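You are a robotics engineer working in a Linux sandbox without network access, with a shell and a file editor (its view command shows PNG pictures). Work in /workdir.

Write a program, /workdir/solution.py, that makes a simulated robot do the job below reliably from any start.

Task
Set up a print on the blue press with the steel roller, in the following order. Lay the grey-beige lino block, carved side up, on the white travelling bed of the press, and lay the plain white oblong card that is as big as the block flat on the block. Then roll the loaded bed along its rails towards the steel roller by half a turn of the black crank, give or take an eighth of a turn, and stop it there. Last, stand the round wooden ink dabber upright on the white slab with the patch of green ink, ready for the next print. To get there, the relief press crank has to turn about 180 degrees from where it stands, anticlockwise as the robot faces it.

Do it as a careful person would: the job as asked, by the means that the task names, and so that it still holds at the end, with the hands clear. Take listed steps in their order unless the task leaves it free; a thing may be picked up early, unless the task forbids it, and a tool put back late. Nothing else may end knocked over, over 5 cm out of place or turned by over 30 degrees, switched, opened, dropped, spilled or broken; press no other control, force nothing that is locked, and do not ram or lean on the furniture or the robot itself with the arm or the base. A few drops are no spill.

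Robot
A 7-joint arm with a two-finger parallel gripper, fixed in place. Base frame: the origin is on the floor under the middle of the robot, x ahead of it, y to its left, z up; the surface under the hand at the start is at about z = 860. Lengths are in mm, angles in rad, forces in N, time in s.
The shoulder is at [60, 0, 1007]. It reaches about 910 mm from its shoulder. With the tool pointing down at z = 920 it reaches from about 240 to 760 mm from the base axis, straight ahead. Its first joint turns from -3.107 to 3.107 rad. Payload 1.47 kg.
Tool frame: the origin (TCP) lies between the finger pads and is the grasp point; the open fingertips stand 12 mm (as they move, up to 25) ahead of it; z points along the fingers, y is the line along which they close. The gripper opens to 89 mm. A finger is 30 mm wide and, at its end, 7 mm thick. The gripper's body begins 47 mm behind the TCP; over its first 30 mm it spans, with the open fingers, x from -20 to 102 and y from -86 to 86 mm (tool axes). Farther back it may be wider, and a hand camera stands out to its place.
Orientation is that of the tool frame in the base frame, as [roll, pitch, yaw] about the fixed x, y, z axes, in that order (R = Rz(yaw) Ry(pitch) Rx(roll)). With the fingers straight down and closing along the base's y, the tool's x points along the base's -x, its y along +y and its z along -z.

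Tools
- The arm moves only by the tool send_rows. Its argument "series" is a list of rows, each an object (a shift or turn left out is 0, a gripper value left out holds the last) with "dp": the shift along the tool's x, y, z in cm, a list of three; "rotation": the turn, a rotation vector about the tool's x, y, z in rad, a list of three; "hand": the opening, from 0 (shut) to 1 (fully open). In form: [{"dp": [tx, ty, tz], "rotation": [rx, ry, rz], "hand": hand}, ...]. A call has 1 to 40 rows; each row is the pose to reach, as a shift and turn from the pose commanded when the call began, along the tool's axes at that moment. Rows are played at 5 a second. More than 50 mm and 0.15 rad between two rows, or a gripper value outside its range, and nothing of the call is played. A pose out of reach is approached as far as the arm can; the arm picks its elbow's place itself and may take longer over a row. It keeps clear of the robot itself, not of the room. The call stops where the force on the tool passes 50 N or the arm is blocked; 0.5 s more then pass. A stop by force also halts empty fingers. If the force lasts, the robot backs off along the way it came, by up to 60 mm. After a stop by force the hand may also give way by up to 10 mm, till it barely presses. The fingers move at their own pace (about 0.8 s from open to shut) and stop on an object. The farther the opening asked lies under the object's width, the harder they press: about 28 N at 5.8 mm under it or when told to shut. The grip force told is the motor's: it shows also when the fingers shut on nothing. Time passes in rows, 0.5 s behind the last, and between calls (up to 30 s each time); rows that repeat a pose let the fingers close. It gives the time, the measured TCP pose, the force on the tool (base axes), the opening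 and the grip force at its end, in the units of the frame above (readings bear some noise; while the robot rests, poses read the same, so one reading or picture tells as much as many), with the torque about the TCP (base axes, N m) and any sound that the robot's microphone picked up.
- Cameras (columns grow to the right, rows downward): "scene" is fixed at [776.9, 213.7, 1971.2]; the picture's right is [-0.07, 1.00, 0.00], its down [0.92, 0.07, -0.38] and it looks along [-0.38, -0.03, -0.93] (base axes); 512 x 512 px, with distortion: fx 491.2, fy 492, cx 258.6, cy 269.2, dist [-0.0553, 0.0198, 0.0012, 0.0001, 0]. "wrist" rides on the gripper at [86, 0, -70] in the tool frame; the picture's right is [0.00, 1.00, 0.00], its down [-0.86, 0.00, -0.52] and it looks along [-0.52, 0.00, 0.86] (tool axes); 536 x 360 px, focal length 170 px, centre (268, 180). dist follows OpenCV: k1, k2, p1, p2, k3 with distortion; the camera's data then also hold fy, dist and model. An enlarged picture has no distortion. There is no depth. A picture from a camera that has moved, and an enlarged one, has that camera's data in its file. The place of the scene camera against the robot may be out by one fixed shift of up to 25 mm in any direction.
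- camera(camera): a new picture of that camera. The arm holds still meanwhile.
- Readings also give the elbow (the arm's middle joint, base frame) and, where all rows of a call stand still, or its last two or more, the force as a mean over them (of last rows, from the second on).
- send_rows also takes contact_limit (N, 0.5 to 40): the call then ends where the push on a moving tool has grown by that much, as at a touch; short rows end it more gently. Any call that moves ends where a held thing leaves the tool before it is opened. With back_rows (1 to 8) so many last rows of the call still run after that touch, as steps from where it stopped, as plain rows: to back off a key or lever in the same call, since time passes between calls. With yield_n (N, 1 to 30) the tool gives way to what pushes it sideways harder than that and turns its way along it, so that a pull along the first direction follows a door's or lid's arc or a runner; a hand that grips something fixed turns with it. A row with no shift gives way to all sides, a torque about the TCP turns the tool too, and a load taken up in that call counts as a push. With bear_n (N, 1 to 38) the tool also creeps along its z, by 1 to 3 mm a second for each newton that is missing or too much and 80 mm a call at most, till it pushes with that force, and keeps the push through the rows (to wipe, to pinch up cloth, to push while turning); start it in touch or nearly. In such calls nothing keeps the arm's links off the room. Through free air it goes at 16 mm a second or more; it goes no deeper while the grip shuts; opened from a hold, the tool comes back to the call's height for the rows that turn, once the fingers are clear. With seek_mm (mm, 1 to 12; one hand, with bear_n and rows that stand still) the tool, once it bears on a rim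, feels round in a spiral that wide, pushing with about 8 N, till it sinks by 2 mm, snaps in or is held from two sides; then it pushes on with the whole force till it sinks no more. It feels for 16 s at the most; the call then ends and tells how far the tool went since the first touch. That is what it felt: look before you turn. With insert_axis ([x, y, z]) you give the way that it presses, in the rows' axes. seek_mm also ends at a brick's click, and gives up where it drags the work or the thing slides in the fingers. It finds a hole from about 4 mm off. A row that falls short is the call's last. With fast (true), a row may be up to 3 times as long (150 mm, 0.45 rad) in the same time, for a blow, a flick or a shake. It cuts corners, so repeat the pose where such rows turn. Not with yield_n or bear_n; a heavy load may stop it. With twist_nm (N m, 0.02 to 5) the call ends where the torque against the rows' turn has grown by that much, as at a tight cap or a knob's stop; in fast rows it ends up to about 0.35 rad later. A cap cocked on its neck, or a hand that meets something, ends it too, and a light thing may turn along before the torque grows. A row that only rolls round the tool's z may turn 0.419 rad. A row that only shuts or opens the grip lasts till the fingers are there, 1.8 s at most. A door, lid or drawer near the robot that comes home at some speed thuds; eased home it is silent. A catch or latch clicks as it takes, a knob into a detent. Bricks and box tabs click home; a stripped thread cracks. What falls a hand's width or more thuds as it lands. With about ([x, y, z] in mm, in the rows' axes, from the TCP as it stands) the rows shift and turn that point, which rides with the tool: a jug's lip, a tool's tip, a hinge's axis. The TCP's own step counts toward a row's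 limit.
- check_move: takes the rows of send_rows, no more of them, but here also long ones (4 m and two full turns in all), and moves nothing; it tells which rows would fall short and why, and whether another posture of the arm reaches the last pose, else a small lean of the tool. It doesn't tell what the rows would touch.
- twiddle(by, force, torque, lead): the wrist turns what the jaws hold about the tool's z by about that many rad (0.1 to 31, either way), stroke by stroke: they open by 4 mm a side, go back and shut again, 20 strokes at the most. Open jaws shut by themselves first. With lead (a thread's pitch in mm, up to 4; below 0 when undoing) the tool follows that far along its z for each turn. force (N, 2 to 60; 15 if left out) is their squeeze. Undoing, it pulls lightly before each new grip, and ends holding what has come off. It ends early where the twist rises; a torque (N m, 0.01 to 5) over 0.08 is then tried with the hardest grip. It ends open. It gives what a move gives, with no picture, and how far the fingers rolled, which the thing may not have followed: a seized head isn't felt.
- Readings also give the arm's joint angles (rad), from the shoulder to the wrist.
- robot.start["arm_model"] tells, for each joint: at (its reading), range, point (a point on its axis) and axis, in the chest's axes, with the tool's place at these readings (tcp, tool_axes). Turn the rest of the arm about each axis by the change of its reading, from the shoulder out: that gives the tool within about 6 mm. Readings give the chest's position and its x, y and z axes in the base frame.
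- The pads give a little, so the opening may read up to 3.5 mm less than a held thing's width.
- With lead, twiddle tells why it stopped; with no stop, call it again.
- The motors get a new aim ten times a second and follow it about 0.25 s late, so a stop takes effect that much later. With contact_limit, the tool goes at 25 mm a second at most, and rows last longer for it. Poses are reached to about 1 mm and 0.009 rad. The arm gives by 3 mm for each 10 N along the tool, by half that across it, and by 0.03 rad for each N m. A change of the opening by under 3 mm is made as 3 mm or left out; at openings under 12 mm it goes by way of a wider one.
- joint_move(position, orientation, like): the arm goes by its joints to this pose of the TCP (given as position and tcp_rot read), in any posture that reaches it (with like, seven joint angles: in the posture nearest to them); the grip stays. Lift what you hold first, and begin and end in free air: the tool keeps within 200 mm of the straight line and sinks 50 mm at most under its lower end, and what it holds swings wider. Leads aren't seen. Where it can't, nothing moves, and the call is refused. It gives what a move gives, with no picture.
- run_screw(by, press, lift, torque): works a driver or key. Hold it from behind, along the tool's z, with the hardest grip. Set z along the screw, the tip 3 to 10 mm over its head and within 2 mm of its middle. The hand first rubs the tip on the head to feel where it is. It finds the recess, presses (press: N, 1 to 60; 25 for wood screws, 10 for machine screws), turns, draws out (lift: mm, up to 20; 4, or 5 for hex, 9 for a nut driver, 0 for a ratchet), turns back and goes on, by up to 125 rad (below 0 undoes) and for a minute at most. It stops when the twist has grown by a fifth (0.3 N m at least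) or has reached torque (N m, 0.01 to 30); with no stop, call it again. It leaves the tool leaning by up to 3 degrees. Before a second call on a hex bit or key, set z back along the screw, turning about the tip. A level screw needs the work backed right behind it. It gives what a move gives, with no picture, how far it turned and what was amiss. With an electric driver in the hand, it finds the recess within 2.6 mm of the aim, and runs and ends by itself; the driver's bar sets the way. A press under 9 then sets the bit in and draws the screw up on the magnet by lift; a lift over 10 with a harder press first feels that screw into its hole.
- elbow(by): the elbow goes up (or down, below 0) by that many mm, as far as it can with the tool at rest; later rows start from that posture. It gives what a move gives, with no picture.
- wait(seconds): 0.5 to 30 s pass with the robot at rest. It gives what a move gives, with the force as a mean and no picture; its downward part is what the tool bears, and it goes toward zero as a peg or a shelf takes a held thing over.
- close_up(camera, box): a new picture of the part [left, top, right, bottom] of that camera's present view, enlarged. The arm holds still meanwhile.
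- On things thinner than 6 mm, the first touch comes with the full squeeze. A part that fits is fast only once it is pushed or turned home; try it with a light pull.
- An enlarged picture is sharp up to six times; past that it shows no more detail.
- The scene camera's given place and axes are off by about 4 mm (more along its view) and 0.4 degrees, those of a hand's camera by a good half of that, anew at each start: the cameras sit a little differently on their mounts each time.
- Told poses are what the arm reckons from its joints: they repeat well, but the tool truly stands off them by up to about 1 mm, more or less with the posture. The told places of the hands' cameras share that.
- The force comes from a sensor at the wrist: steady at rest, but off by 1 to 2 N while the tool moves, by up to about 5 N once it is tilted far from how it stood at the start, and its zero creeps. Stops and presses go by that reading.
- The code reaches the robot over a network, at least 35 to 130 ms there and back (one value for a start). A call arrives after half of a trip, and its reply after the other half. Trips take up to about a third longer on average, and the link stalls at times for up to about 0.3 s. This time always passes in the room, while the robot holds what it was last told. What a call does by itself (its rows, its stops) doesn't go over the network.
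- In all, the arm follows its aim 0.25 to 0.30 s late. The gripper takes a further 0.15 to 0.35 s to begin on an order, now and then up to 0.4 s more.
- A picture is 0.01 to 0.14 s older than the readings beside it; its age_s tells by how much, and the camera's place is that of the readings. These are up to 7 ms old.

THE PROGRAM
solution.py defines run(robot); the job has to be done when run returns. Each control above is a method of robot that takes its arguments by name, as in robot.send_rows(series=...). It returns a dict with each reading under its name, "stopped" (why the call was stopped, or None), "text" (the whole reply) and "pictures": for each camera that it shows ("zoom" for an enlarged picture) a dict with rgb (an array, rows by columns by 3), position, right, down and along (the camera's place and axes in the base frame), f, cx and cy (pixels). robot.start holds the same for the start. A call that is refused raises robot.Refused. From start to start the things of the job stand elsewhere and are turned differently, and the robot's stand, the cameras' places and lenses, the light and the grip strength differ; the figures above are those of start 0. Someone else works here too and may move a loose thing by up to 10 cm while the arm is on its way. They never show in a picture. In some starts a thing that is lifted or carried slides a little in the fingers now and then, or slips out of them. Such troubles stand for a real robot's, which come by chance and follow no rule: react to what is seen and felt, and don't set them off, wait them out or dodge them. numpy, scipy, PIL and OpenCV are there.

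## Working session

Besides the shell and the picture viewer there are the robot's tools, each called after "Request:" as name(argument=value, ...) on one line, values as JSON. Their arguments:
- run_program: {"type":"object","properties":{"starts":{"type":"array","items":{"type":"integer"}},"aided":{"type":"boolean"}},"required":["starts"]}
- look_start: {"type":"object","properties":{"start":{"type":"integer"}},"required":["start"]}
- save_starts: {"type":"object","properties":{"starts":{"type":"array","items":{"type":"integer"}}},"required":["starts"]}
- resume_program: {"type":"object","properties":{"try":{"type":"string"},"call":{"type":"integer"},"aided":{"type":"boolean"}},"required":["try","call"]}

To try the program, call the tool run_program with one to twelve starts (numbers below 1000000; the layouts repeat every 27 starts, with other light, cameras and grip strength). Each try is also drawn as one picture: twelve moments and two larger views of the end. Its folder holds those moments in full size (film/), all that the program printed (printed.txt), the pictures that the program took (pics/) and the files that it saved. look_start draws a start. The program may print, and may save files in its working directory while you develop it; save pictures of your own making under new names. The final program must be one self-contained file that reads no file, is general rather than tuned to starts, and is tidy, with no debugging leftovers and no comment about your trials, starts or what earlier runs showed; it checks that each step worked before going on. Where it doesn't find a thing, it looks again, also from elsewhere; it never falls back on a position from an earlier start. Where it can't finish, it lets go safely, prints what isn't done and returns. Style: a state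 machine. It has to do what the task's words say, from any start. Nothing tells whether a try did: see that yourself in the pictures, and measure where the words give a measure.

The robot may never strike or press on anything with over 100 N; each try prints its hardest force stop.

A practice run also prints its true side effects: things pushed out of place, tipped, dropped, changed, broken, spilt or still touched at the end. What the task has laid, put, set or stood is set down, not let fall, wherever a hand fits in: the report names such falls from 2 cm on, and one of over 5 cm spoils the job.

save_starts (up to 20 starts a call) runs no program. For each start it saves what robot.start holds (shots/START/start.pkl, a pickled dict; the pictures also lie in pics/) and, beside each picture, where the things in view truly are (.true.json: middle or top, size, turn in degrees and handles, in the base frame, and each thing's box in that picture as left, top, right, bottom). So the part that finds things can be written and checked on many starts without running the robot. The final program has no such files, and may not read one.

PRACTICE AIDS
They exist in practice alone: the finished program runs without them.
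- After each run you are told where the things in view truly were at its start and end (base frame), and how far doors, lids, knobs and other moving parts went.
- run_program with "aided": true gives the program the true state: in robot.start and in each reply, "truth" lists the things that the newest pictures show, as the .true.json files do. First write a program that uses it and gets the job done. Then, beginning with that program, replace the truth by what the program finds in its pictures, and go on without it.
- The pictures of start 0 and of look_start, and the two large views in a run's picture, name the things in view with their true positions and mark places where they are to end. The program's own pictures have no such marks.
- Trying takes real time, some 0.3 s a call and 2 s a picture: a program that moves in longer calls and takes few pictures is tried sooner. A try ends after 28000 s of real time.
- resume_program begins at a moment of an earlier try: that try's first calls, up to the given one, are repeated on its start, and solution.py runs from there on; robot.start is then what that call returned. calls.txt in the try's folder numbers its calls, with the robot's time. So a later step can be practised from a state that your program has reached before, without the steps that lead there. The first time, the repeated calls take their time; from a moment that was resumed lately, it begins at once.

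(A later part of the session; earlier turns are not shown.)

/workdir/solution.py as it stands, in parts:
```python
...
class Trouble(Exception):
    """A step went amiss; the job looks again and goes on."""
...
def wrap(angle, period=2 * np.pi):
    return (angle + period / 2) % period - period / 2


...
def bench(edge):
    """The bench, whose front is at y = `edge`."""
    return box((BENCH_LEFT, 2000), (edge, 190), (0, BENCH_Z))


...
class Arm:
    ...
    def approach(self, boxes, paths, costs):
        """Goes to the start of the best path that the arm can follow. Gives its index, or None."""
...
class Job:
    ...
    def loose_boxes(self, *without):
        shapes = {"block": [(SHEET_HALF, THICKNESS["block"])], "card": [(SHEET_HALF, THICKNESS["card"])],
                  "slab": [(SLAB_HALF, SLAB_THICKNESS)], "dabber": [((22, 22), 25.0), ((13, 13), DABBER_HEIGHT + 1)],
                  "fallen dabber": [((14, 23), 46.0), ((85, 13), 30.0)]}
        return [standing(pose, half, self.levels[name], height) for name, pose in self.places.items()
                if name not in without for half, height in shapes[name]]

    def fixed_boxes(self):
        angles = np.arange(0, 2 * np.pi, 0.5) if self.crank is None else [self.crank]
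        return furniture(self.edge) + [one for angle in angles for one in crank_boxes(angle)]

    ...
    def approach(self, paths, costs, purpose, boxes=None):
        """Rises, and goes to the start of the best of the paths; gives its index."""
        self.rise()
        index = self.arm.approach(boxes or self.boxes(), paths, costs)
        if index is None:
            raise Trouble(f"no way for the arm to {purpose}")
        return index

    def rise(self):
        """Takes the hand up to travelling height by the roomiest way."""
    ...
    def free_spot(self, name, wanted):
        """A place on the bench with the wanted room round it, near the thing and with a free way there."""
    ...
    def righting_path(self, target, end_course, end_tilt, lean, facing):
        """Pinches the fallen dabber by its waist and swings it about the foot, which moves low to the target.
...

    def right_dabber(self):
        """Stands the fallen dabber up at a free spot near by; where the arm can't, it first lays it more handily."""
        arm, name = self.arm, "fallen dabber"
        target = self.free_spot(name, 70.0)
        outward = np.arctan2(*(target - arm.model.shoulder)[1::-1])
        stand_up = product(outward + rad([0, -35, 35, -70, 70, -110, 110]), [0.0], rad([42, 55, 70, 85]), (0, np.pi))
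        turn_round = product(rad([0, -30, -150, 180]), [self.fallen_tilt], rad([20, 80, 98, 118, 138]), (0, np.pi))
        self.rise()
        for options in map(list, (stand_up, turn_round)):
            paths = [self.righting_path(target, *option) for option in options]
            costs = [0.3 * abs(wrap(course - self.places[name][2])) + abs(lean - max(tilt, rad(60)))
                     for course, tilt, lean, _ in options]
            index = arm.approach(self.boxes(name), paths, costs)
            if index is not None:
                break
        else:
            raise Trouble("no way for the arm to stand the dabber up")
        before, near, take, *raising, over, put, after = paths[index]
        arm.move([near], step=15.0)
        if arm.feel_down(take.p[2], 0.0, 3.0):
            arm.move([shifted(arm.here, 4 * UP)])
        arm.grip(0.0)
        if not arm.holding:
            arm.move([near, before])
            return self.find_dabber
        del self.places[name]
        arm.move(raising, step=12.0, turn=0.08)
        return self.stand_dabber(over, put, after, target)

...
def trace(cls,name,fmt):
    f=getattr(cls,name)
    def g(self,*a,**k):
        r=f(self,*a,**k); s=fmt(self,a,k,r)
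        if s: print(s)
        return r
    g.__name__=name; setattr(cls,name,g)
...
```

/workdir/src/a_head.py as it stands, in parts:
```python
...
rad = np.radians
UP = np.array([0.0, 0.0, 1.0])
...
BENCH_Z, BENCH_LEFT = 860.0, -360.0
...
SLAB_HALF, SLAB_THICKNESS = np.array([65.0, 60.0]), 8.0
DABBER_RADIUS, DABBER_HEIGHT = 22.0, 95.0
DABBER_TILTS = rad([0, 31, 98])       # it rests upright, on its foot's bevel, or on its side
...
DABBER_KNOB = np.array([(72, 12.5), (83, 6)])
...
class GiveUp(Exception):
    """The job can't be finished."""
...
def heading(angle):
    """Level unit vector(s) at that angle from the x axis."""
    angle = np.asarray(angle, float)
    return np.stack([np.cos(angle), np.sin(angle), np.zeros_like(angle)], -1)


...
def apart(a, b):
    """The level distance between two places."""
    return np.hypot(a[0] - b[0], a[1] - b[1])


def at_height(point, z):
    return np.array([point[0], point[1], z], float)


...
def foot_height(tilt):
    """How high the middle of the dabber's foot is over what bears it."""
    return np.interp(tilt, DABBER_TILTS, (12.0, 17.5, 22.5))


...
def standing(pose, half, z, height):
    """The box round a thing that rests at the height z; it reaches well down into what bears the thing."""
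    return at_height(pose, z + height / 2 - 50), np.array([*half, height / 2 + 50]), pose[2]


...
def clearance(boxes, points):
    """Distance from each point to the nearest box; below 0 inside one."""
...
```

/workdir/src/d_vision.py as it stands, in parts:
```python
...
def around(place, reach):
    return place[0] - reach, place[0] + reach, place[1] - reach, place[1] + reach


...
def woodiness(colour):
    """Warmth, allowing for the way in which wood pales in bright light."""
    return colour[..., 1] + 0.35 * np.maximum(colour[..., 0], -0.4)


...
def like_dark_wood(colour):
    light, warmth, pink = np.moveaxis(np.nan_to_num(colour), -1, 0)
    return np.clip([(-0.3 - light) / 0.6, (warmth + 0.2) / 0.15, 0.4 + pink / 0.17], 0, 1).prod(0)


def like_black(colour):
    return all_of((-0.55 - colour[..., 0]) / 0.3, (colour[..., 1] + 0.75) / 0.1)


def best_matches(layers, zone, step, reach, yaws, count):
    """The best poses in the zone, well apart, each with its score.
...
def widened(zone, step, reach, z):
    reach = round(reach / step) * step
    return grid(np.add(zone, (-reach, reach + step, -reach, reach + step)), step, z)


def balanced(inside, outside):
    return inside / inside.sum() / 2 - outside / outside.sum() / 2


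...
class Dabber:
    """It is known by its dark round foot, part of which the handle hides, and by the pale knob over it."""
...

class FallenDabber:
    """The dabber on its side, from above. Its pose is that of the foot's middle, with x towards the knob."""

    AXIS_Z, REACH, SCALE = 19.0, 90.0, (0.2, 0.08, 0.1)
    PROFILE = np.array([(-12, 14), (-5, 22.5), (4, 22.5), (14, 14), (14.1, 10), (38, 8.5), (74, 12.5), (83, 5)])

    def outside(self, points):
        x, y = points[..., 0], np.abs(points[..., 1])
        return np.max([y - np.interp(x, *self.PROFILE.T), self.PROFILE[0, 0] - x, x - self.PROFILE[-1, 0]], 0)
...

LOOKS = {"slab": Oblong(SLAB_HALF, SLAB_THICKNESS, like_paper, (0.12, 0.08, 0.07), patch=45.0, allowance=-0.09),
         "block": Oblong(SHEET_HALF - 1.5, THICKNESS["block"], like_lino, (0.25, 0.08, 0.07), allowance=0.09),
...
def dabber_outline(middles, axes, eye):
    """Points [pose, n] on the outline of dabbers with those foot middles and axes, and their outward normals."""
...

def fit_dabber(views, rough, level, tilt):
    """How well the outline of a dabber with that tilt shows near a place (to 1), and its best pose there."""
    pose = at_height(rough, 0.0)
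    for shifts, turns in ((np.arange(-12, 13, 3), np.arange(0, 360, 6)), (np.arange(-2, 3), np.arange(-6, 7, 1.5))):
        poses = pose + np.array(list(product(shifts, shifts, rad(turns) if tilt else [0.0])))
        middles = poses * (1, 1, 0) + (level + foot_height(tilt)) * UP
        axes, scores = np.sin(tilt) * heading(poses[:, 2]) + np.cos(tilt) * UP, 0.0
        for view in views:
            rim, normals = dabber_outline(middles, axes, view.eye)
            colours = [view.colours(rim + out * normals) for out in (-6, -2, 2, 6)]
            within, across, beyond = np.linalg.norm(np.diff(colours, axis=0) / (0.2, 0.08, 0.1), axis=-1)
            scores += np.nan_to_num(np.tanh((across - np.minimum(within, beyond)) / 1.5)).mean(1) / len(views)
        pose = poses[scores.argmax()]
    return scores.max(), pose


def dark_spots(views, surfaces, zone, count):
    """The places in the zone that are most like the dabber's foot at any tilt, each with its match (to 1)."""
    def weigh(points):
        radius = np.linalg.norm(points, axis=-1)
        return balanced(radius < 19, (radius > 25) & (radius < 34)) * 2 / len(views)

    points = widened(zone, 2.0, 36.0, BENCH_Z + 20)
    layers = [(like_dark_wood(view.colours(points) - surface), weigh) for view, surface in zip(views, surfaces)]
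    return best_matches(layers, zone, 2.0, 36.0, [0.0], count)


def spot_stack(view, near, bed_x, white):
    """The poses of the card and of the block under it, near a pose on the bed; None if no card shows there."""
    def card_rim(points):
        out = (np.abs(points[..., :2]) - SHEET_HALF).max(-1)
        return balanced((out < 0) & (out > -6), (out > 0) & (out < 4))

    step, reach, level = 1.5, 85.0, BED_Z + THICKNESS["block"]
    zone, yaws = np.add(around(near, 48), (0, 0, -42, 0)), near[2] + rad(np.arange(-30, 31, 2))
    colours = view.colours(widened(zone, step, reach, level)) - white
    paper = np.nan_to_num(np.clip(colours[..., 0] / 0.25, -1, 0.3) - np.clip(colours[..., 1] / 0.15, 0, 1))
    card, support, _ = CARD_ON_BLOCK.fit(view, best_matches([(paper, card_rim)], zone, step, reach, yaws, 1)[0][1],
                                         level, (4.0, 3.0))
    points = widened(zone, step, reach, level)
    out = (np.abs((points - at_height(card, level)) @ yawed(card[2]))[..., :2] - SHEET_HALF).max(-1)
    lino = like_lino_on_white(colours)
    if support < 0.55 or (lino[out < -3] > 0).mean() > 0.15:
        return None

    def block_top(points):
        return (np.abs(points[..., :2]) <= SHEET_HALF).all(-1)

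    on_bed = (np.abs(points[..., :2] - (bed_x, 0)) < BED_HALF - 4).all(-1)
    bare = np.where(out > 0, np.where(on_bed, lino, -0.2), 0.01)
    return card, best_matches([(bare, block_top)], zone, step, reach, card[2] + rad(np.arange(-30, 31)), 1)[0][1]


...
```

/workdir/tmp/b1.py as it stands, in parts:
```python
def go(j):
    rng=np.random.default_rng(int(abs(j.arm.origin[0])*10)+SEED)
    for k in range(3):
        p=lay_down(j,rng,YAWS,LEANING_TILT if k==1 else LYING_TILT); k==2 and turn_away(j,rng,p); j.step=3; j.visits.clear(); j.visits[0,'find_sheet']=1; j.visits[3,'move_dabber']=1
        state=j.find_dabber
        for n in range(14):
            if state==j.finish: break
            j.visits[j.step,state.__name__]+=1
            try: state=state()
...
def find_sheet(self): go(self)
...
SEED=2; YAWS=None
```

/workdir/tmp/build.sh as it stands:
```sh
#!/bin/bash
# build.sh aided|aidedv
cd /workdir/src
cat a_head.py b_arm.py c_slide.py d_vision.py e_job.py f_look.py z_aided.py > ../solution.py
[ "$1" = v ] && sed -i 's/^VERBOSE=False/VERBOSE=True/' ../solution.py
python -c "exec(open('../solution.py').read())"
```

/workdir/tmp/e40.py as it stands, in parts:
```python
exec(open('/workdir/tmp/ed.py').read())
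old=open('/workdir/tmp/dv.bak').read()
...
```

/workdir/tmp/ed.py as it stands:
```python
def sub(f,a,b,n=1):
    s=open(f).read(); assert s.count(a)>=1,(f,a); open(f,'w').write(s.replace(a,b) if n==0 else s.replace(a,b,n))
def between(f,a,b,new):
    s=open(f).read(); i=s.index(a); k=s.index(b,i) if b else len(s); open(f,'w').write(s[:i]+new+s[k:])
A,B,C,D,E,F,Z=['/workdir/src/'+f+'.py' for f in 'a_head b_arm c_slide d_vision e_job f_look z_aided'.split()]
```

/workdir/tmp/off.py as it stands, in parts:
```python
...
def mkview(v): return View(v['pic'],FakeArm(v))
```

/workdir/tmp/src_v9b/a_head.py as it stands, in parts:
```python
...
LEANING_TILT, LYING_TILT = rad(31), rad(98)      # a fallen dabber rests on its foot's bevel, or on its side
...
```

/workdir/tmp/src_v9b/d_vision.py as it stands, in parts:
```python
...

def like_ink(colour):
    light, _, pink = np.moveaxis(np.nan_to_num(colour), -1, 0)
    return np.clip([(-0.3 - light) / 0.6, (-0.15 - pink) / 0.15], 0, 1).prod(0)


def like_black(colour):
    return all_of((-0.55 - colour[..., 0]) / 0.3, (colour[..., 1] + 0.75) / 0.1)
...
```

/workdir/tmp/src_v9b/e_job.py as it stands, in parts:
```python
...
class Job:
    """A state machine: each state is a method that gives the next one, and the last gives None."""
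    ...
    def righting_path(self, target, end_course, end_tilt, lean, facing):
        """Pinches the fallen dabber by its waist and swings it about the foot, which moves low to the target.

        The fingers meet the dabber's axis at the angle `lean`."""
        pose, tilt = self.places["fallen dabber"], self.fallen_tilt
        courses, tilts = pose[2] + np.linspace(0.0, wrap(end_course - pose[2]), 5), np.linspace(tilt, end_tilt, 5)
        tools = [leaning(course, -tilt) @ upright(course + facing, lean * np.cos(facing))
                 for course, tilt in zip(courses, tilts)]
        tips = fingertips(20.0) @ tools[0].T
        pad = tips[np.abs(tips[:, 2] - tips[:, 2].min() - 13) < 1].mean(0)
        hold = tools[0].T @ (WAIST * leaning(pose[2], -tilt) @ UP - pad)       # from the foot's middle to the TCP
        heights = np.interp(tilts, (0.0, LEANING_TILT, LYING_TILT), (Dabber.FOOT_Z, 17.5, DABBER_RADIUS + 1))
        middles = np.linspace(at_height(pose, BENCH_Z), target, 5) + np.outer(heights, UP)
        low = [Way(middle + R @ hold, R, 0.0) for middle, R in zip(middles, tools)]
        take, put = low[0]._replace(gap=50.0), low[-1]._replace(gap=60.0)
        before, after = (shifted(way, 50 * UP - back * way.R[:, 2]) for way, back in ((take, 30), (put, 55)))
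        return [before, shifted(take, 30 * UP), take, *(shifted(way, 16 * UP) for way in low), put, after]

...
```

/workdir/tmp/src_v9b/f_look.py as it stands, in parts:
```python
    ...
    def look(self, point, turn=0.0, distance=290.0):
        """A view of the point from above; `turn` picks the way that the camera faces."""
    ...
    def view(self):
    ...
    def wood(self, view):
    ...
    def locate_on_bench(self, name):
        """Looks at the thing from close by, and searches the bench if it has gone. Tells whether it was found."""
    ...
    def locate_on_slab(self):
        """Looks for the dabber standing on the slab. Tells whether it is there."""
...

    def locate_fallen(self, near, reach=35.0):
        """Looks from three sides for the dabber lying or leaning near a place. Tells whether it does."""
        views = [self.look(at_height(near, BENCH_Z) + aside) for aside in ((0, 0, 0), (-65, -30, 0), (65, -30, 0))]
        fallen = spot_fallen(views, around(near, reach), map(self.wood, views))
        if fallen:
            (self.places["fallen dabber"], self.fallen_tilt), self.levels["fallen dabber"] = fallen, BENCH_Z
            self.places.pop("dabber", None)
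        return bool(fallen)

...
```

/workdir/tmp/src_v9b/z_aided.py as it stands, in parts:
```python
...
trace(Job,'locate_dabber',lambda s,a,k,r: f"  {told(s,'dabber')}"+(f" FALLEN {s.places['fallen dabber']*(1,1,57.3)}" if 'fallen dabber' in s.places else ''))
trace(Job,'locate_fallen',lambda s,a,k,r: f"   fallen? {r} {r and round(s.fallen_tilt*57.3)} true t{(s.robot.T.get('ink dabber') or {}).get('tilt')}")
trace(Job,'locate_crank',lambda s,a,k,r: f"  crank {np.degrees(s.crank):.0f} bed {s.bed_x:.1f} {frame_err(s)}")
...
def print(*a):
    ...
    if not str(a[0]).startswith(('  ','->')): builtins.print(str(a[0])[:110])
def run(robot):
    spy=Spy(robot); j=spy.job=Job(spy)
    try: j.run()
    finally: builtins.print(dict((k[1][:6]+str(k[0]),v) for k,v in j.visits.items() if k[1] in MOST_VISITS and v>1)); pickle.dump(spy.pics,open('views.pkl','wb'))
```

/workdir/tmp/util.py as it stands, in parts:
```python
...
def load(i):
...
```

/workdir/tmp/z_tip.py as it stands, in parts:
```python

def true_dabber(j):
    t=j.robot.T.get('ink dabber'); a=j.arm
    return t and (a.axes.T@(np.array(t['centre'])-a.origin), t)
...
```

```bash
cd /workdir && cat > tmp/e41.py <<'E'
exec(open('/workdir/tmp/ed.py').read())
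between(D,'class FallenDabber','LOOKS = {','')
sub(D,'def like_black','''def like_ink(colour):
    light, _, pink = np.moveaxis(np.nan_to_num(colour), -1, 0)
    return np.clip([(-0.3 - light) / 0.6, (-0.15 - pink) / 0.15], 0, 1).prod(0)


def like_black''')
between(D,'def dark_spots','def spot_stack','''def dark_spots(views, surfaces, zone, slab):
    """The places in the zone that are most like the dabber's foot, inked or not, each with its match (to 1)."""
    def weigh(points):
        radius = np.linalg.norm(points, axis=-1)
        return balanced(radius < 19, (radius > 25) & (radius < 34)) * 2 / len(views)

    points = widened(zone, 2.0, 36.0, BENCH_Z + 20)
    off_slab = np.linalg.norm(points[..., :2] - slab[:2], axis=-1) > SLAB_HALF[0]
    colours = [view.colours(points) - surface for view, surface in zip(views, surfaces)]
    layers = [(np.maximum(like_dark_wood(one), like_ink(one) * off_slab), weigh) for one in colours]
    return best_matches(layers, zone, 2.0, 36.0, [0.0], 3)


''')
E
python tmp/e41.py
cat > tmp/t32.py <<'E'
exec(open('/workdir/tmp/off.py').read())
import time
D=pickle.load(open('/workdir/tmp/tri.pkl','rb'))
for k,(run,i,W,m,tilt) in enumerate(D):
    if k in (11,12,13,14,24,25,26,27,38,39,40): continue
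    V=[mkview(w) for w in W]; t0=time.time(); level=868. if m[2]>912 else 860.
    S=[Job.wood(None,v) for v in V]; out=[]; slab=W[0]['places']['slab']
    for sm,seed in dark_spots(V,S,around(m,130),slab):
        R=[(*fit_dabber(V,seed,level,t),t) for t in DABBER_TILTS]
        b=max(R,key=lambda r:r[0]); p,t=b[1:]; ax=(heading(p[2])*np.sin(t)+UP*np.cos(t)); f=at_height(p,level+foot_height(t)); c=f+35.5*ax
        core=f+np.outer(np.arange(25,76,5),ax); col=np.concatenate([v.colours(core[None])[0]-s for v,s in zip(V,S)])
        wooden=(col[:,0]>-0.65)&(woodiness(col)>-0.06)&(col[:,2]>-0.06)
        out.append('[%.2f d%2.0f %.2f w%.1f t%2d err%3.0f]'%(sm,apart(seed,p),b[0],wooden.mean(),round(np.degrees(t)),apart(c,m)))
    v=V[1]; o2=[]
    for sm,seed in dark_spots([v],S[1:2],(BENCH_LEFT+12,400,-380,-100),slab): o2.append('%.2f@%3.0f'%(sm,apart(seed,m)))
    print(k,tilt,*out,*o2)
E
python tmp/t32.py
```

```text
0 98 [0.69 d 4 0.68 w1.0 t98 err  1] [0.32 d18 0.39 w0.1 t 0 err 31] [0.21 d18 0.47 w1.0 t31 err 11] 0.67@ 31 0.32@ 34 0.26@162
1 0 [0.36 d 3 0.74 w1.0 t 0 err  1] [0.24 d13 0.45 w0.5 t31 err 19] [0.18 d14 0.37 w0.7 t31 err 17] 0.58@  8 0.43@ 25 0.24@ 22
2 0 [0.43 d 3 0.80 w1.0 t 0 err  1] [0.13 d 9 0.53 w0.2 t 0 err 17] [0.11 d18 0.72 w1.0 t 0 err  0] 0.66@  4 0.25@ 25 0.21@ 23
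3 31 [0.59 d 3 0.79 w0.7 t31 err  1] [0.32 d15 0.49 w0.8 t98 err 60] [0.20 d 7 0.55 w0.0 t98 err 29] 0.59@ 23 0.29@ 31 0.23@ 26
4 0 [0.41 d 1 0.74 w1.0 t 0 err  1] [0.17 d17 0.46 w0.6 t31 err 20] [0.15 d13 0.44 w0.6 t31 err 15] 0.62@  7 0.28@ 26 0.26@256
5 0 [0.38 d 3 0.80 w1.0 t 0 err  1] [0.14 d 3 0.51 w0.1 t 0 err 19] [0.13 d18 0.56 w0.7 t31 err 19] 0.53@  4 0.25@ 24 0.17@ 18
6 98 [0.60 d 2 0.71 w1.0 t98 err  1] [0.18 d18 0.49 w0.0 t 0 err 30] [0.13 d17 0.66 w1.0 t98 err  1] 0.60@ 34 0.19@ 30 0.15@ 49
7 98 [0.61 d 3 0.71 w1.0 t98 err  1] [0.19 d13 0.38 w1.0 t98 err 65] [0.12 d14 0.49 w1.0 t98 err  2] 0.61@ 34 0.19@ 30 0.17@ 49
8 0 [0.41 d 4 0.76 w1.0 t 0 err  1] [0.18 d15 0.41 w0.7 t31 err 18] [0.13 d13 0.42 w0.8 t31 err 18] 0.68@  6 0.27@ 22 0.22@ 21
9 0 [0.39 d 2 0.84 w1.0 t 0 err  0] [0.16 d18 0.51 w0.6 t31 err 19] [0.13 d17 0.55 w0.6 t31 err 20] 0.56@  3 0.22@ 21 0.21@ 22
10 98 [0.63 d 7 0.71 w1.0 t98 err  2] [0.23 d 5 0.41 w0.1 t31 err  9] [0.21 d14 0.71 w1.0 t98 err  2] 0.67@ 39 0.25@ 19 0.24@ 21
15 0 [0.42 d 3 0.74 w0.9 t 0 err  0] [0.39 d 7 0.64 w0.2 t98 err166] [0.29 d13 0.44 w0.5 t31 err 19] 0.69@  8 0.33@ 25 0.19@ 20
16 0 [0.48 d 3 0.92 w1.0 t 0 err  1] [0.37 d12 0.47 w0.2 t31 err115] [0.26 d10 0.50 w0.2 t31 err140] 0.56@  3 0.24@ 23 0.19@ 23
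17 31 [0.52 d 3 0.80 w1.0 t31 err  1] [0.25 d14 0.50 w0.9 t31 err  3] [0.15 d13 0.44 w0.1 t 0 err 31] 0.52@ 18 0.32@ 18 0.26@ 33
18 31 [0.52 d 2 0.80 w1.0 t31 err  2] [0.26 d13 0.52 w0.9 t31 err  3] [0.13 d14 0.47 w1.0 t31 err  7] 0.49@ 18 0.26@ 18 0.22@ 33
19 31 [0.39 d 7 0.85 w1.0 t31 err  1] [0.35 d16 0.50 w0.2 t31 err100] [0.26 d12 0.47 w0.1 t31 err121] 0.39@ 13 0.26@ 30 0.15@ 18
20 98 [0.61 d 5 0.71 w1.0 t98 err  1] [0.24 d13 0.48 w0.2 t98 err  9] [0.24 d15 0.71 w1.0 t98 err  1] 0.65@ 31 0.29@ 28 0.24@ 40
21 98 [0.57 d 2 0.72 w1.0 t98 err  0] [0.30 d16 0.46 w0.3 t31 err 13] [0.16 d11 0.38 w0.3 t31 err 12] 0.57@ 31 0.26@ 26 0.21@ 46
22 98 [0.66 d 4 0.70 w1.0 t98 err  0] [0.18 d14 0.62 w1.0 t98 err  1] [0.17 d14 0.42 w1.0 t98 err  5] 0.70@ 35 0.22@ 42 0.17@ 45
23 98 [0.68 d 4 0.69 w1.0 t98 err  2] [0.19 d11 0.48 w1.0 t98 err  2] [0.17 d17 0.41 w0.5 t98 err  6] 0.72@ 34 0.25@ 42 0.18@ 46
28 98 [0.61 d 4 0.84 w1.0 t98 err  0] [0.39 d13 0.60 w0.0 t98 err171] [0.33 d 9 0.60 w0.0 t98 err129] 0.56@ 33 0.30@ 34 0.17@ 29
29 0 [0.38 d14 0.64 w0.0 t31 err131] [0.35 d 5 0.63 w0.0 t31 err133] [0.35 d 1 0.70 w1.0 t 0 err  1] 0.68@  8 0.27@ 26 0.19@ 28
30 0 [0.45 d 5 0.79 w1.0 t 0 err  1] [0.17 d13 0.54 w0.4 t31 err 18] [0.13 d16 0.53 w0.2 t98 err 27] 0.64@  5 0.24@ 22 0.20@ 25
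31 0 [0.35 d 4 0.77 w1.0 t 0 err  1] [0.25 d 9 0.48 w0.6 t31 err 14] [0.12 d15 0.50 w0.5 t31 err 19] 0.63@  8 0.30@ 24 0.23@292
32 0 [0.42 d 4 0.78 w1.0 t 0 err  1] [0.20 d16 0.54 w0.5 t31 err 19] [0.10 d13 0.54 w0.1 t31 err 18] 0.62@  6 0.24@ 23 0.16@ 26
33 98 [0.64 d 4 0.71 w1.0 t98 err  1] [0.21 d16 0.46 w0.7 t98 err 10] [0.19 d14 0.71 w1.0 t98 err  1] 0.56@ 32 0.23@ 33 0.21@150
34 98 [0.70 d 2 0.73 w1.0 t98 err  1] [0.33 d11 0.48 w0.2 t31 err 39] [0.20 d10 0.53 w1.0 t98 err  6] 0.70@ 33 0.35@ 36 0.21@ 46
35 95 [0.57 d 3 0.80 w1.0 t98 err  0] [0.20 d14 0.61 w1.0 t98 err  2] [0.17 d14 0.45 w0.8 t31 err 13] 0.64@ 34 0.23@ 36 0.17@ 46
36 92 [0.60 d 3 0.85 w1.0 t98 err  1] [0.18 d13 0.67 w1.0 t98 err  1] [0.18 d 8 0.53 w0.6 t98 err  9] 0.66@ 37 0.19@ 45 0.18@ 43
37 92 [0.59 d 4 0.84 w1.0 t98 err  2] [0.19 d15 0.66 w1.0 t98 err  2] [0.16 d 5 0.51 w0.6 t98 err 12] 0.61@ 38 0.24@ 39 0.15@ 18
```

```bash
cd /workdir && cat > tmp/e42.py <<'E'
exec(open('/workdir/tmp/ed.py').read())
between(D,'def fit_dabber','def spot_stack','''def fit_dabber(views, surfaces, rough, level, tilt):
    """How well the outline and the pale handle of a dabber with that tilt show near a place (to 1), and its pose."""
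    pose = at_height(rough, 0.0)
    for shifts, turns in ((np.arange(-12, 13, 3), np.arange(0, 360, 6)), (np.arange(-2, 3), np.arange(-6, 7, 1.5))):
        poses = pose + np.array(list(product(shifts, shifts, rad(turns) if tilt else [0.0])))
        middles = poses * (1, 1, 0) + (level + foot_height(tilt)) * UP
        axes, scores = np.sin(tilt) * heading(poses[:, 2]) + np.cos(tilt) * UP, 0.0
        for view in views:
            rim, normals = dabber_outline(middles, axes, view.eye)
            colours = [view.colours(rim + out * normals) for out in (-6, -2, 2, 6)]
            within, across, beyond = np.linalg.norm(np.diff(colours, axis=0) / (0.2, 0.08, 0.1), axis=-1)
            scores += np.nan_to_num(np.tanh((across - np.minimum(within, beyond)) / 1.5)).mean(1) / len(views)
        best = scores.argmax()
        pose = poses[best]
    core = middles[best] + np.outer(np.arange(25, 76, 5), axes[best])
    colours = np.array([view.colours(core[None]) - surface for view, surface in zip(views, surfaces)])
    wooden = (colours[..., 0] > -0.65) & (woodiness(colours) > -0.06) & (colours[..., 2] > -0.06)
    return scores[best] - 0.3 * (1 - wooden.mean()), pose


def spot_posture(views, surfaces, zone, slab):
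    """How a dabber rests in the zone: the pose of its foot's middle, the height of what bears it, and its tilt.

    Gives None where none shows."""
    def foot(points):
        radius = np.linalg.norm(points, axis=-1)
        return balanced(radius < 19, (radius > 25) & (radius < 34))

    points = widened(zone, 2.0, 36.0, BENCH_Z + 20)
    off_ink = np.linalg.norm(points[..., :2] - slab[:2], axis=-1) > SLAB_HALF[0]
    colours = [view.colours(points) - surface for view, surface in zip(views, surfaces)]
    layers = [(np.maximum(like_dark_wood(one), like_ink(one) * off_ink), foot) for one in colours]
    best, posture = 0.58, None
    for (_, rough), tilt in product(best_matches(layers, zone, 2.0, 36.0, [0.0], 4), DABBER_TILTS):
        on_slab = clearance([standing(slab, SLAB_HALF, BENCH_Z, SLAB_THICKNESS)], at_height(rough, BENCH_Z)) < 0
        level = BENCH_Z + SLAB_THICKNESS * on_slab
        score, pose = fit_dabber(views, surfaces, rough, level, tilt)
        if score > best:
            best, posture = score, (pose, level, tilt)
    return posture


''')
between(F,'    def locate_fallen','def run(robot)','''    def inspect_dabber(self, near, reach=35.0):
        """Looks from three sides at how the dabber rests near a place. Tells whether it shows there."""
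        views = [self.look(at_height(near, BENCH_Z) + aside) for aside in ((0, 0, 0), (-65, -30, 0), (65, -30, 0))]
        posture = spot_posture(views, [self.wood(view) for view in views], around(near, reach), self.places["slab"])
        if posture:
            self.places.pop("dabber", None)
            name = "fallen dabber" if posture[2] else "dabber"
            self.places[name], self.levels[name], self.dabber_tilt = posture
        return bool(posture)

    def locate_dabber(self):
        """Notes where the slab is, and where the dabber stands or has fallen."""
        self.places.pop("fallen dabber", None)
        if not self.locate_on_bench("slab"):
            raise GiveUp("the slab is nowhere to be seen")
        handled = self.visits[self.step, "move_dabber"]
        if handled and self.locate_on_slab() or self.locate_on_bench("dabber"):
            if handled or apart(self.places["dabber"], self.dabber_home) > 6:
                self.inspect_dabber(self.places["dabber"])
            return
        for y, x in product((-290.0, -190.0), (30.0, -110.0, -250.0, 170.0, 310.0)):
            view = self.look(np.array([x, y, BENCH_Z]))
            hunch = spot_posture([view], [self.wood(view)], around((x, y), 110), self.places["slab"])
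            if hunch and self.inspect_dabber(hunch[0]):
                return
        if not self.inspect_dabber(self.places["slab"], reach=70.0):
            raise GiveUp("the dabber is nowhere to be seen")


''')
sub(E,'fallen_tilt','dabber_tilt',0)
sub(E,'''        heights = np.interp(tilts, (0.0, LEANING_TILT, LYING_TILT), (Dabber.FOOT_Z, 17.5, DABBER_RADIUS + 1))
        middles = np.linspace(at_height(pose, BENCH_Z), target, 5) + np.outer(heights, UP)
''','''        middles = np.linspace(at_height(pose, self.levels["fallen dabber"]), target, 5)
        middles[:, 2] += foot_height(tilts)
''')
E
python tmp/e42.py; grep -n "LEANING\|LYING\|locate_fallen\|combinations" src/*.py; cat src/z_aided.py | sed -n 1,70p; sed -n 60,248p src/b_arm.py
```

```text
src/a_head.py:10:from itertools import combinations, product
src/z_aided.py:50:trace(Job,'locate_fallen',lambda s,a,k,r: f"   fallen? {r} {r and round(s.fallen_tilt*57.3)} true t{(s.robot.T.get('ink dabber') or {}).get('tilt')}")


np.set_printoptions(precision=1, suppress=True, linewidth=200)
NAMES={'block':'lino block','card':'printing card','slab':'ink slab','dabber':'ink dabber','bed':'relief press bed top'}
import pickle, time, sys, builtins
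class Spy:
    def __init__(s,r): s.r=r; s.pics=[]; s.T={}; s.job=None
    def __getattr__(s,n):
        f=getattr(s.r,n)
        if n=='joint_move':
            def g(**k):
                try: return f(**k)
                except s.r.Refused as e: print('   refused',str(e)[:150]); raise
            return g
        if n not in('camera','close_up'): return f
        def g(**k):
            r=f(**k); T={t['name']:t for t in r.get('truth',[])}; s.T.update(T); a=s.job.arm
            fr=sys._getframe(1); calls=[]
            while fr and fr.f_code.co_name!='run': calls.append(fr.f_code.co_name); fr=fr.f_back
            s.pics.append(dict(pic=list(r['pictures'].values())[0],truth=T,origin=a.origin,axes=a.axes,here=tuple(a.here),gap=a.reply['finger_gap'],step=s.job.step,calls=[c for c in calls if c!='g'],error=a.camera_error.copy(),places=dict(s.job.places),edge=s.job.edge))
            return r
        return g
def told(j,name):
    t=j.robot.T.get(NAMES[name]); p=j.places.get(name); a=j.arm
    s=f"{name} {'-' if p is None else np.r_[p[:2],np.degrees(wrap(p[2],np.pi))]} z{j.levels.get(name,0):.0f}"
    if t and p is not None:
        c=a.axes.T@(np.array(t['centre'])-a.origin); y=rad(t['yaw'])-np.arctan2(a.axes[1,0],a.axes[0,0])
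        s+=f" err {np.r_[p[:2]-c[:2],np.degrees(wrap(p[2]-y,np.pi))*(name!='dabber')]} z{t['foot_top_z'][0]:.0f} t{t['tilt']}"
    return s
def frame_err(j):
    t=j.robot.T.get('relief press crank'); a=j.arm
    if not t: return ''
    v=a.axes.T@-np.array(t['axis']); return f"frame err {(a.axes.T@(np.array(t['pivot'])-a.origin))[:2]} {np.degrees(np.arctan2(-v[0],v[1])):.1f} true crank {t['now']}"
def trace(cls,name,fmt):
    f=getattr(cls,name)
    def g(self,*a,**k):
        r=f(self,*a,**k); s=fmt(self,a,k,r)
        if s: print(s)
        return r
    g.__name__=name; setattr(cls,name,g)
trace(Arm,'try_move',lambda s,a,k,r: f"   move t={s.reply['time_s']:.0f} {s.here.p} err {s.here.p-a[0][-1].p} f {np.array(s.reply['ft_force'])} gap {s.reply['finger_gap']} {str(r)[:60]}" if r and 'changed' not in r or VERBOSE else '')
trace(Arm,'feel_down',lambda s,a,k,r: f"   feel {r} {s.here.p[2]-a[0]:.1f}")
trace(Arm,'swing',lambda s,a,k,r: f"   swing {r} q {s.posture} dq {s.posture-a[1]}" if not r or np.abs(s.posture-a[1]).max()>.35 else '')
trace(Arm,'grip',lambda s,a,k,r: f"   grip {a[0]:.0f} {s.reply['finger_gap']} {s.reply['finger_force']}")
trace(Arm,'approach',lambda s,a,k,r: f"   approach {r}/{len(a[1])} q {s.posture}" if len(a[1][0])>2 or r is None else '')
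trace(Job,'locate_on_bench',lambda s,a,k,r: f"  bench {r} {told(s,a[0])} edge {s.edge:.1f} up {s.carved_side_up}"+(' | '+told(s,'card') if a[0]=='block' and r and s.block_is_on_card(25) else ''))
trace(Job,'locate_on_bed',lambda s,a,k,r: f"  bed {r} {told(s,a[0])} | {told(s,'block') if a[0]=='card' else ''}")
trace(Job,'has_moved',lambda s,a,k,r: f"  MOVED {told(s,a[0])}" if r else '')
trace(Job,'locate_dabber',lambda s,a,k,r: f"  {told(s,'dabber')}"+(f" FALLEN {s.places['fallen dabber']*(1,1,57.3)}" if 'fallen dabber' in s.places else ''))
trace(Job,'locate_fallen',lambda s,a,k,r: f"   fallen? {r} {r and round(s.fallen_tilt*57.3)} true t{(s.robot.T.get('ink dabber') or {}).get('tilt')}")
trace(Job,'locate_crank',lambda s,a,k,r: f"  crank {np.degrees(s.crank):.0f} bed {s.bed_x:.1f} {frame_err(s)}")
trace(Job,'measure_press',lambda s,a,k,r: f"  camera {s.arm.camera_error[:3]} shoulder {s.arm.model.shoulder}")
trace(Job,'survey_bench',lambda s,a,k,r: f"  edge {s.edge:.1f} "+' | '.join(told(s,n) for n in LOOKS))
for n in 'find_sheet pry_sheet clear_card part_sheets slide_sheet lay_sheet check_sheet square_sheet find_crank turn_crank find_dabber move_dabber right_dabber recover'.split():
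    trace(Job,n,lambda s,a,k,r: f"-> {r.__name__} (step {s.step}, t={s.arm.reply['time_s']:.0f})" if r.__name__!='find_sheet' else '')
VERBOSE=False
LOG=open('log.txt','w')
def print(*a):
    builtins.print(*a,file=LOG,flush=True)
    if not str(a[0]).startswith(('  ','->')): builtins.print(str(a[0])[:110])
def run(robot):
    spy=Spy(robot); j=spy.job=Job(spy)
    try: j.run()
    finally: builtins.print(dict((k[1][:6]+str(k[0]),v) for k,v in j.visits.items() if k[1] in MOST_VISITS and v>1)); pickle.dump(spy.pics,open('views.pkl','wb'))
        foot, mast = at_height(self.shoulder, 0), at_height(self.pole, 2000)
        return np.min([clearance(boxes, links).min(1) - 60,
                       (rod_distance(hand, foot, self.shoulder) - radii).min(1) - 70,
                       (rod_distance(hand, self.shoulder, upper) - radii).min(1) - 55,
                       (rod_distance(hand, self.pole, mast) - radii).min(1) - 30,
                       rod_distance(links, self.pole, mast).min(1) - 90], 0)

    def follow(self, boxes, q, p, R):
        """The cost of following the poses p, R [n, step] from the postures q; endless where it fails."""
        worst, margin, room, jerk = np.zeros(len(q)), np.full(len(q), np.inf), np.full(len(q), np.inf), 0.0
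        for i in range(p.shape[1]):
            before = q
            q, miss = self.solve(q, p[:, i], R[:, i], 3)
            worst = np.maximum(worst, miss)
            jerk = np.maximum(jerk, np.abs(q - before).max(1))
            margin = np.minimum(margin, np.minimum(q - self.low, self.high - q).min(1))
            room = np.minimum(room, self.room_to_move(boxes, q))
        return (shortfall(-worst, -0.2, -1.5) + 2 * shortfall(margin, 0.5, 0.05) + 3 * shortfall(room, 50)
                + shortfall(-jerk, -0.3, -0.8))

    def swings_are_clear(self, boxes, q_from, q_to):
        """Whether the joints can go straight between the postures [n, 7], without straying or coming too near."""
        q = np.linspace(*np.broadcast_arrays(q_from, q_to), 24)
        _, _, tcp, tool = self.chain(q.reshape(-1, 7))
        room = np.minimum(self.room_to_move(boxes, q.reshape(-1, 7)), hand_room(boxes, tcp, tool, FULL_GAP) - 15)
        room, tcp = room.reshape(len(q), -1), tcp.reshape(len(q), -1, 3).swapaxes(0, 1)
        stray = rod_distance(tcp, tcp[:, 0], tcp[:, -1] + 1e-3).max(1)
        sink = np.minimum(tcp[:, 0, 2], tcp[:, -1, 2]) - tcp[..., 2].min(1)
        return (room.min(0) > np.minimum(np.minimum(room[0], room[-1]) - 5, 0)) & (stray < 170) & (sink < 40)


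class Arm:
    """Moves the robot, in the working frame."""

    def __init__(self, robot):
        self.robot, self.reply, self.gap = robot, robot.start, FULL_GAP
        self.camera_error = np.zeros(6)        # the shift and turn of the hand's camera from its told place
        self.set_frame(np.zeros(3), np.eye(3))

    def set_frame(self, origin, axes):
        self.origin, self.axes = origin, axes
        self.model = Kinematics(self.robot.start, origin, axes)

    def move_frame(self, pose):
        self.set_frame(self.origin + self.axes @ at_height(pose, 0), self.axes @ yawed(pose[2]))

    @property
    def here(self):
        R = Rotation.from_euler("xyz", self.reply["tcp_rot"]).as_matrix()
        return Way(self.axes.T @ (np.array(self.reply["position"]) - self.origin), self.axes.T @ R, self.gap)

    @property
    def posture(self):
        return np.array(self.reply["joint angles"])

    @property
    def holding(self):
        return self.gap == 0 and self.reply["finger_gap"] > 0.3

    def overhead(self, way):
        """The pose from which `way` is approached: high, nearly upright, in front of the shelf, well in reach."""
        axis, excess = np.cross(UP, way.R[:, 2]), max(np.arccos(np.clip(-way.R[2, 2], -1, 1)) - rad(25), 0.0)
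        R = Rotation.from_rotvec(excess * axis / max(np.linalg.norm(axis), 1e-6)).as_matrix() @ way.R
        p = np.array([way.p[0], np.clip(way.p[1], -340.0, -190.0), np.clip(way.p[2], TRAVEL_Z, TRAVEL_Z + 100)])
        reach = p - WRIST_LENGTH * R[:, 2] - self.model.shoulder
        beyond = np.hypot(*reach[:2]) / np.sqrt(630.0 ** 2 - reach[2] ** 2)
        return Way(p - at_height(reach, 0) * max(1 - 1 / beyond, 0), R, way.gap)

    def rows(self, ways):
        p0, R0, _ = self.here
        return [{"dp": (R0.T @ (p - p0) / 10).tolist(),
                 "rotation": Rotation.from_matrix(R0.T @ R).as_rotvec().tolist(),
                 "hand": float(np.clip(gap / FULL_GAP, 0, 1))} for p, R, gap in ways]

    def try_move(self, ways, step=30.0, turn=0.12, slack=8.0, **options):
        """Goes through the ways. Gives None on arrival, else why it stopped."""
        steps = [Way(*way) for way in zip(*(part[0, 1:] for part in subdivide([[self.here, *ways]], step, turn)))]
        while steps:
            batch, steps = steps[:38], steps[38:]
            self.reply = self.robot.send_rows(series=self.rows(batch + batch[-1:] * 2), **options)
            self.gap = batch[-1].gap
            if self.reply["stopped"]:
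                if batch[0].gap != batch[-1].gap:
                    self.gap = self.reply["finger_gap"]
                return self.reply["stopped"]
            if "out of reach" in self.reply["text"] or np.linalg.norm(self.here.p - batch[-1].p) > slack:
                return "the arm fell short"
        return None

    def move(self, ways, **options):
        stopped = self.try_move(ways, **options)
        if stopped:
            raise Trouble(stopped)

    def grip(self, gap):
        self.reply = self.robot.send_rows(series=[{"hand": gap / FULL_GAP}] * 3)
        self.gap = gap

    def feel_down(self, expected, beyond, force):
        """Sinks until it touches, at most `beyond` under the expected height of the TCP; tells whether it did."""
        while True:
            start = self.here
            stopped = self.try_move([start._replace(p=at_height(start.p, expected - beyond))],
                                    step=2.0, contact_limit=force)
            if stopped and "changed" not in stopped:
                raise Trouble(stopped)
            z = self.here.p[2]
            if not stopped or z < expected + 2.5 or z > start.p[2] - 1.5:      # an early touch is felt twice
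                return bool(stopped)

    def scrape(self, ways, free_force):
        """Goes along the ways bearing lightly on the surface; `free_force` is the reading in free air."""
        press = {"bear_n": float(max(1.0, free_force + 2.5)), "insert_axis": (-self.here.R[2]).tolist()}
        self.move([self.here], **press)
        level = (self.here.p - ways[0].p)[2] * UP
        self.move([shifted(way, level) for way in ways[1:]], step=8.0, turn=0.08, **press)

    def wipe(self, ways, extra_force=0.0):
        """Comes down on the surface under the first of the ways, and scrapes along them."""
        self.move([shifted(ways[0], 12 * UP)])
        free_force = self.reply["ft_force"][2]
        if not self.feel_down(ways[0].p[2], 5.0, 3.0) or self.here.p[2] > ways[0].p[2] + 3.5:
            raise Trouble("the fingers didn't come down where they should")
        self.scrape(ways, free_force + extra_force)

    def swing(self, way, posture):
        """Goes to the pose by the joints; tells whether it got there."""
        try:
            self.reply = self.robot.joint_move(
                position=(self.axes @ way.p + self.origin).tolist(),
                orientation=Rotation.from_matrix(self.axes @ way.R).as_euler("xyz").tolist(), like=posture.tolist())
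        except self.robot.Refused:
            return False
        if self.reply["stopped"]:
            raise Trouble(self.reply["stopped"])
        return np.linalg.norm(self.here.p - way.p) < 10

    def swing_round(self, boxes, way, posture):
        """Like swing, but by way of a further posture where the direct way isn't free."""
        model = self.model
        if model.swings_are_clear(boxes, self.posture[None], posture)[0] and self.swing(way, posture):
            return True
        scatter = np.random.default_rng(0).normal(size=(300, 7)) * (0.5, 0.5, 0.3, 0.5, 0.5, 0.5, 0.6)
        vias = np.clip((self.posture + posture) / 2 + scatter, model.low + 0.2, model.high - 0.2)
        room = model.room_to_move(boxes, vias)
        clear = model.swings_are_clear(boxes, self.posture, vias) & model.swings_are_clear(boxes, vias, posture)
        _, _, tcp, tool = model.chain(vias)
        clear &= (room > 20) & (hand_room(boxes, tcp, tool, FULL_GAP) > 50) & (tcp[:, 1] < -150)
        for k in sorted(np.flatnonzero(clear), key=lambda k: np.abs(scatter[k]).sum() - min(room[k], 100) / 40)[:3]:
            if self.swing(Way(tcp[k], tool[k], self.gap), vias[k]):
                return model.swings_are_clear(boxes, self.posture[None], posture)[0] and self.swing(way, posture)
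        return False

    def rank(self, boxes, paths, costs, most=60):
        """How the arm can follow the paths from overhead and back, best first: (cost, index, first posture)."""
        if not paths:
            return []
        paths = [[self.overhead(path[0]), *path, self.overhead(path[-1])] for path in paths]
        p, R, gap = subdivide(paths, 20.0, 0.2)
        costs = np.asarray(costs, float) + 2 * hand_cost(boxes, p, R, gap)
        free = [i for i in np.argsort(costs)[:most] if np.isfinite(costs[i])]
        if not free:
            return []
        p, R, _ = subdivide([paths[i] for i in free], 45.0, 0.25)
        guesses = self.model.guesses(p[:, 0], R[:, 0])
        owner = np.repeat(np.arange(len(free)), guesses.shape[1])
        q, miss = self.model.solve(guesses.reshape(-1, 7), p[owner, 0], R[owner, 0], 30)
        q, owner = q[miss < 1], owner[miss < 1]
        if not len(q):
            return []
        index = np.array(free)[owner]
        total = (costs[index] + self.model.follow(boxes, q, p[owner], R[owner])
                 + 0.05 * np.abs(q - self.posture).sum(1) + 0.15 * np.abs(q[:, [2, 4]]).sum(1) + (q[:, 5] < 0))
        return [(total[k], index[k], q[k]) for k in np.argsort(total) if np.isfinite(total[k])]

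    def approach(self, boxes, paths, costs):
        """Goes to the start of the best path that the arm can follow. Gives its index, or None."""
        for _, index, posture in self.rank(boxes, paths, costs)[:8]:
            path, above = paths[index], self.overhead(paths[index][0])
            if not self.swing_round(boxes, above, posture):
                continue
            p, R, _ = subdivide([[above, *path]], 45.0, 0.25)
            if (np.isfinite(self.model.follow(boxes, self.posture[None], p, R)[0])
                    and "every row is in reach" in self.robot.check_move(series=self.rows(path))["text"]):
                self.move(path[:1])
                return index
        return None
```

```bash
cd /workdir && cat > tmp/e43.py <<'E'
exec(open('/workdir/tmp/ed.py').read())
sub(A,'combinations, product','product')
between(E,'    def right_dabber','        before, near, take','''    def handier_courses(self, target, outward):
        """The ways in which the fallen dabber could lie at the target instead, the knob more towards the robot."""
        boxes, now = self.fixed_boxes() + self.loose_boxes("fallen dabber"), self.places["fallen dabber"][2]
        courses = outward + np.pi + rad([0, -30, 30, -60, 60, -90, 90])
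        knobs = target + DABBER_KNOB[-1, 0] * heading(courses)
        on_bench = clearance([bench(self.edge)], knobs - 50 * UP) < -15
        return courses[on_bench & (clearance(boxes, knobs) > 25) & (np.abs(wrap(courses - now)) > rad(35))]

    def right_dabber(self):
        """Stands the fallen dabber up at a free spot near by; where the arm can't, it first lays it more handily."""
        arm, name = self.arm, "fallen dabber"
        target = self.free_spot(name, 70.0)
        outward = np.arctan2(*(target - arm.model.shoulder)[1::-1])
        stand_up = product(outward + rad([0, -35, 35, -70, 70, -110, 110]), [0.0], rad([42, 55, 70, 85]), (0, np.pi))
        turn_round = product(self.handier_courses(target, outward), [self.dabber_tilt],
                             rad([20, 80, 98, 118, 138]), (0, np.pi))
        self.rise()
        for options, best_course in ((list(stand_up), self.places[name][2]), (list(turn_round), outward + np.pi)):
            paths = [self.righting_path(target, *option) for option in options]
            costs = [0.3 * abs(wrap(course - best_course)) + abs(lean - max(tilt, rad(60)))
                     for course, tilt, lean, _ in options]
            index = arm.approach(self.boxes(name), paths, costs)
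            if index is not None:
                break
        else:
            raise Trouble("no way for the arm to stand the dabber up")
''')
sub(Z,'''trace(Job,'locate_fallen',lambda s,a,k,r: f"   fallen? {r} {r and round(s.fallen_tilt*57.3)}''','''trace(Job,'inspect_dabber',lambda s,a,k,r: f"   inspect {r} {r and round(s.dabber_tilt*57.3)}''')
T='/workdir/tmp/z_tip.py'
sub(T,'fallen_tilt','dabber_tilt',0); sub(T,'locate_fallen','inspect_dabber',0); sub(T,'def true_dabber','LEANING_TILT,LYING_TILT=DABBER_TILTS[1:]\ndef true_dabber')
sub('/workdir/tmp/mktri.py','locate_fallen','inspect_dabber')
E
python tmp/e43.py; cp tmp/tri.pkl tmp/tri76.pkl; bash tmp/build.sh; cat tmp/z_tip.py tmp/b1.py >> solution.py; python -c "exec(open('solution.py').read())"
```

```text
(no output)
```

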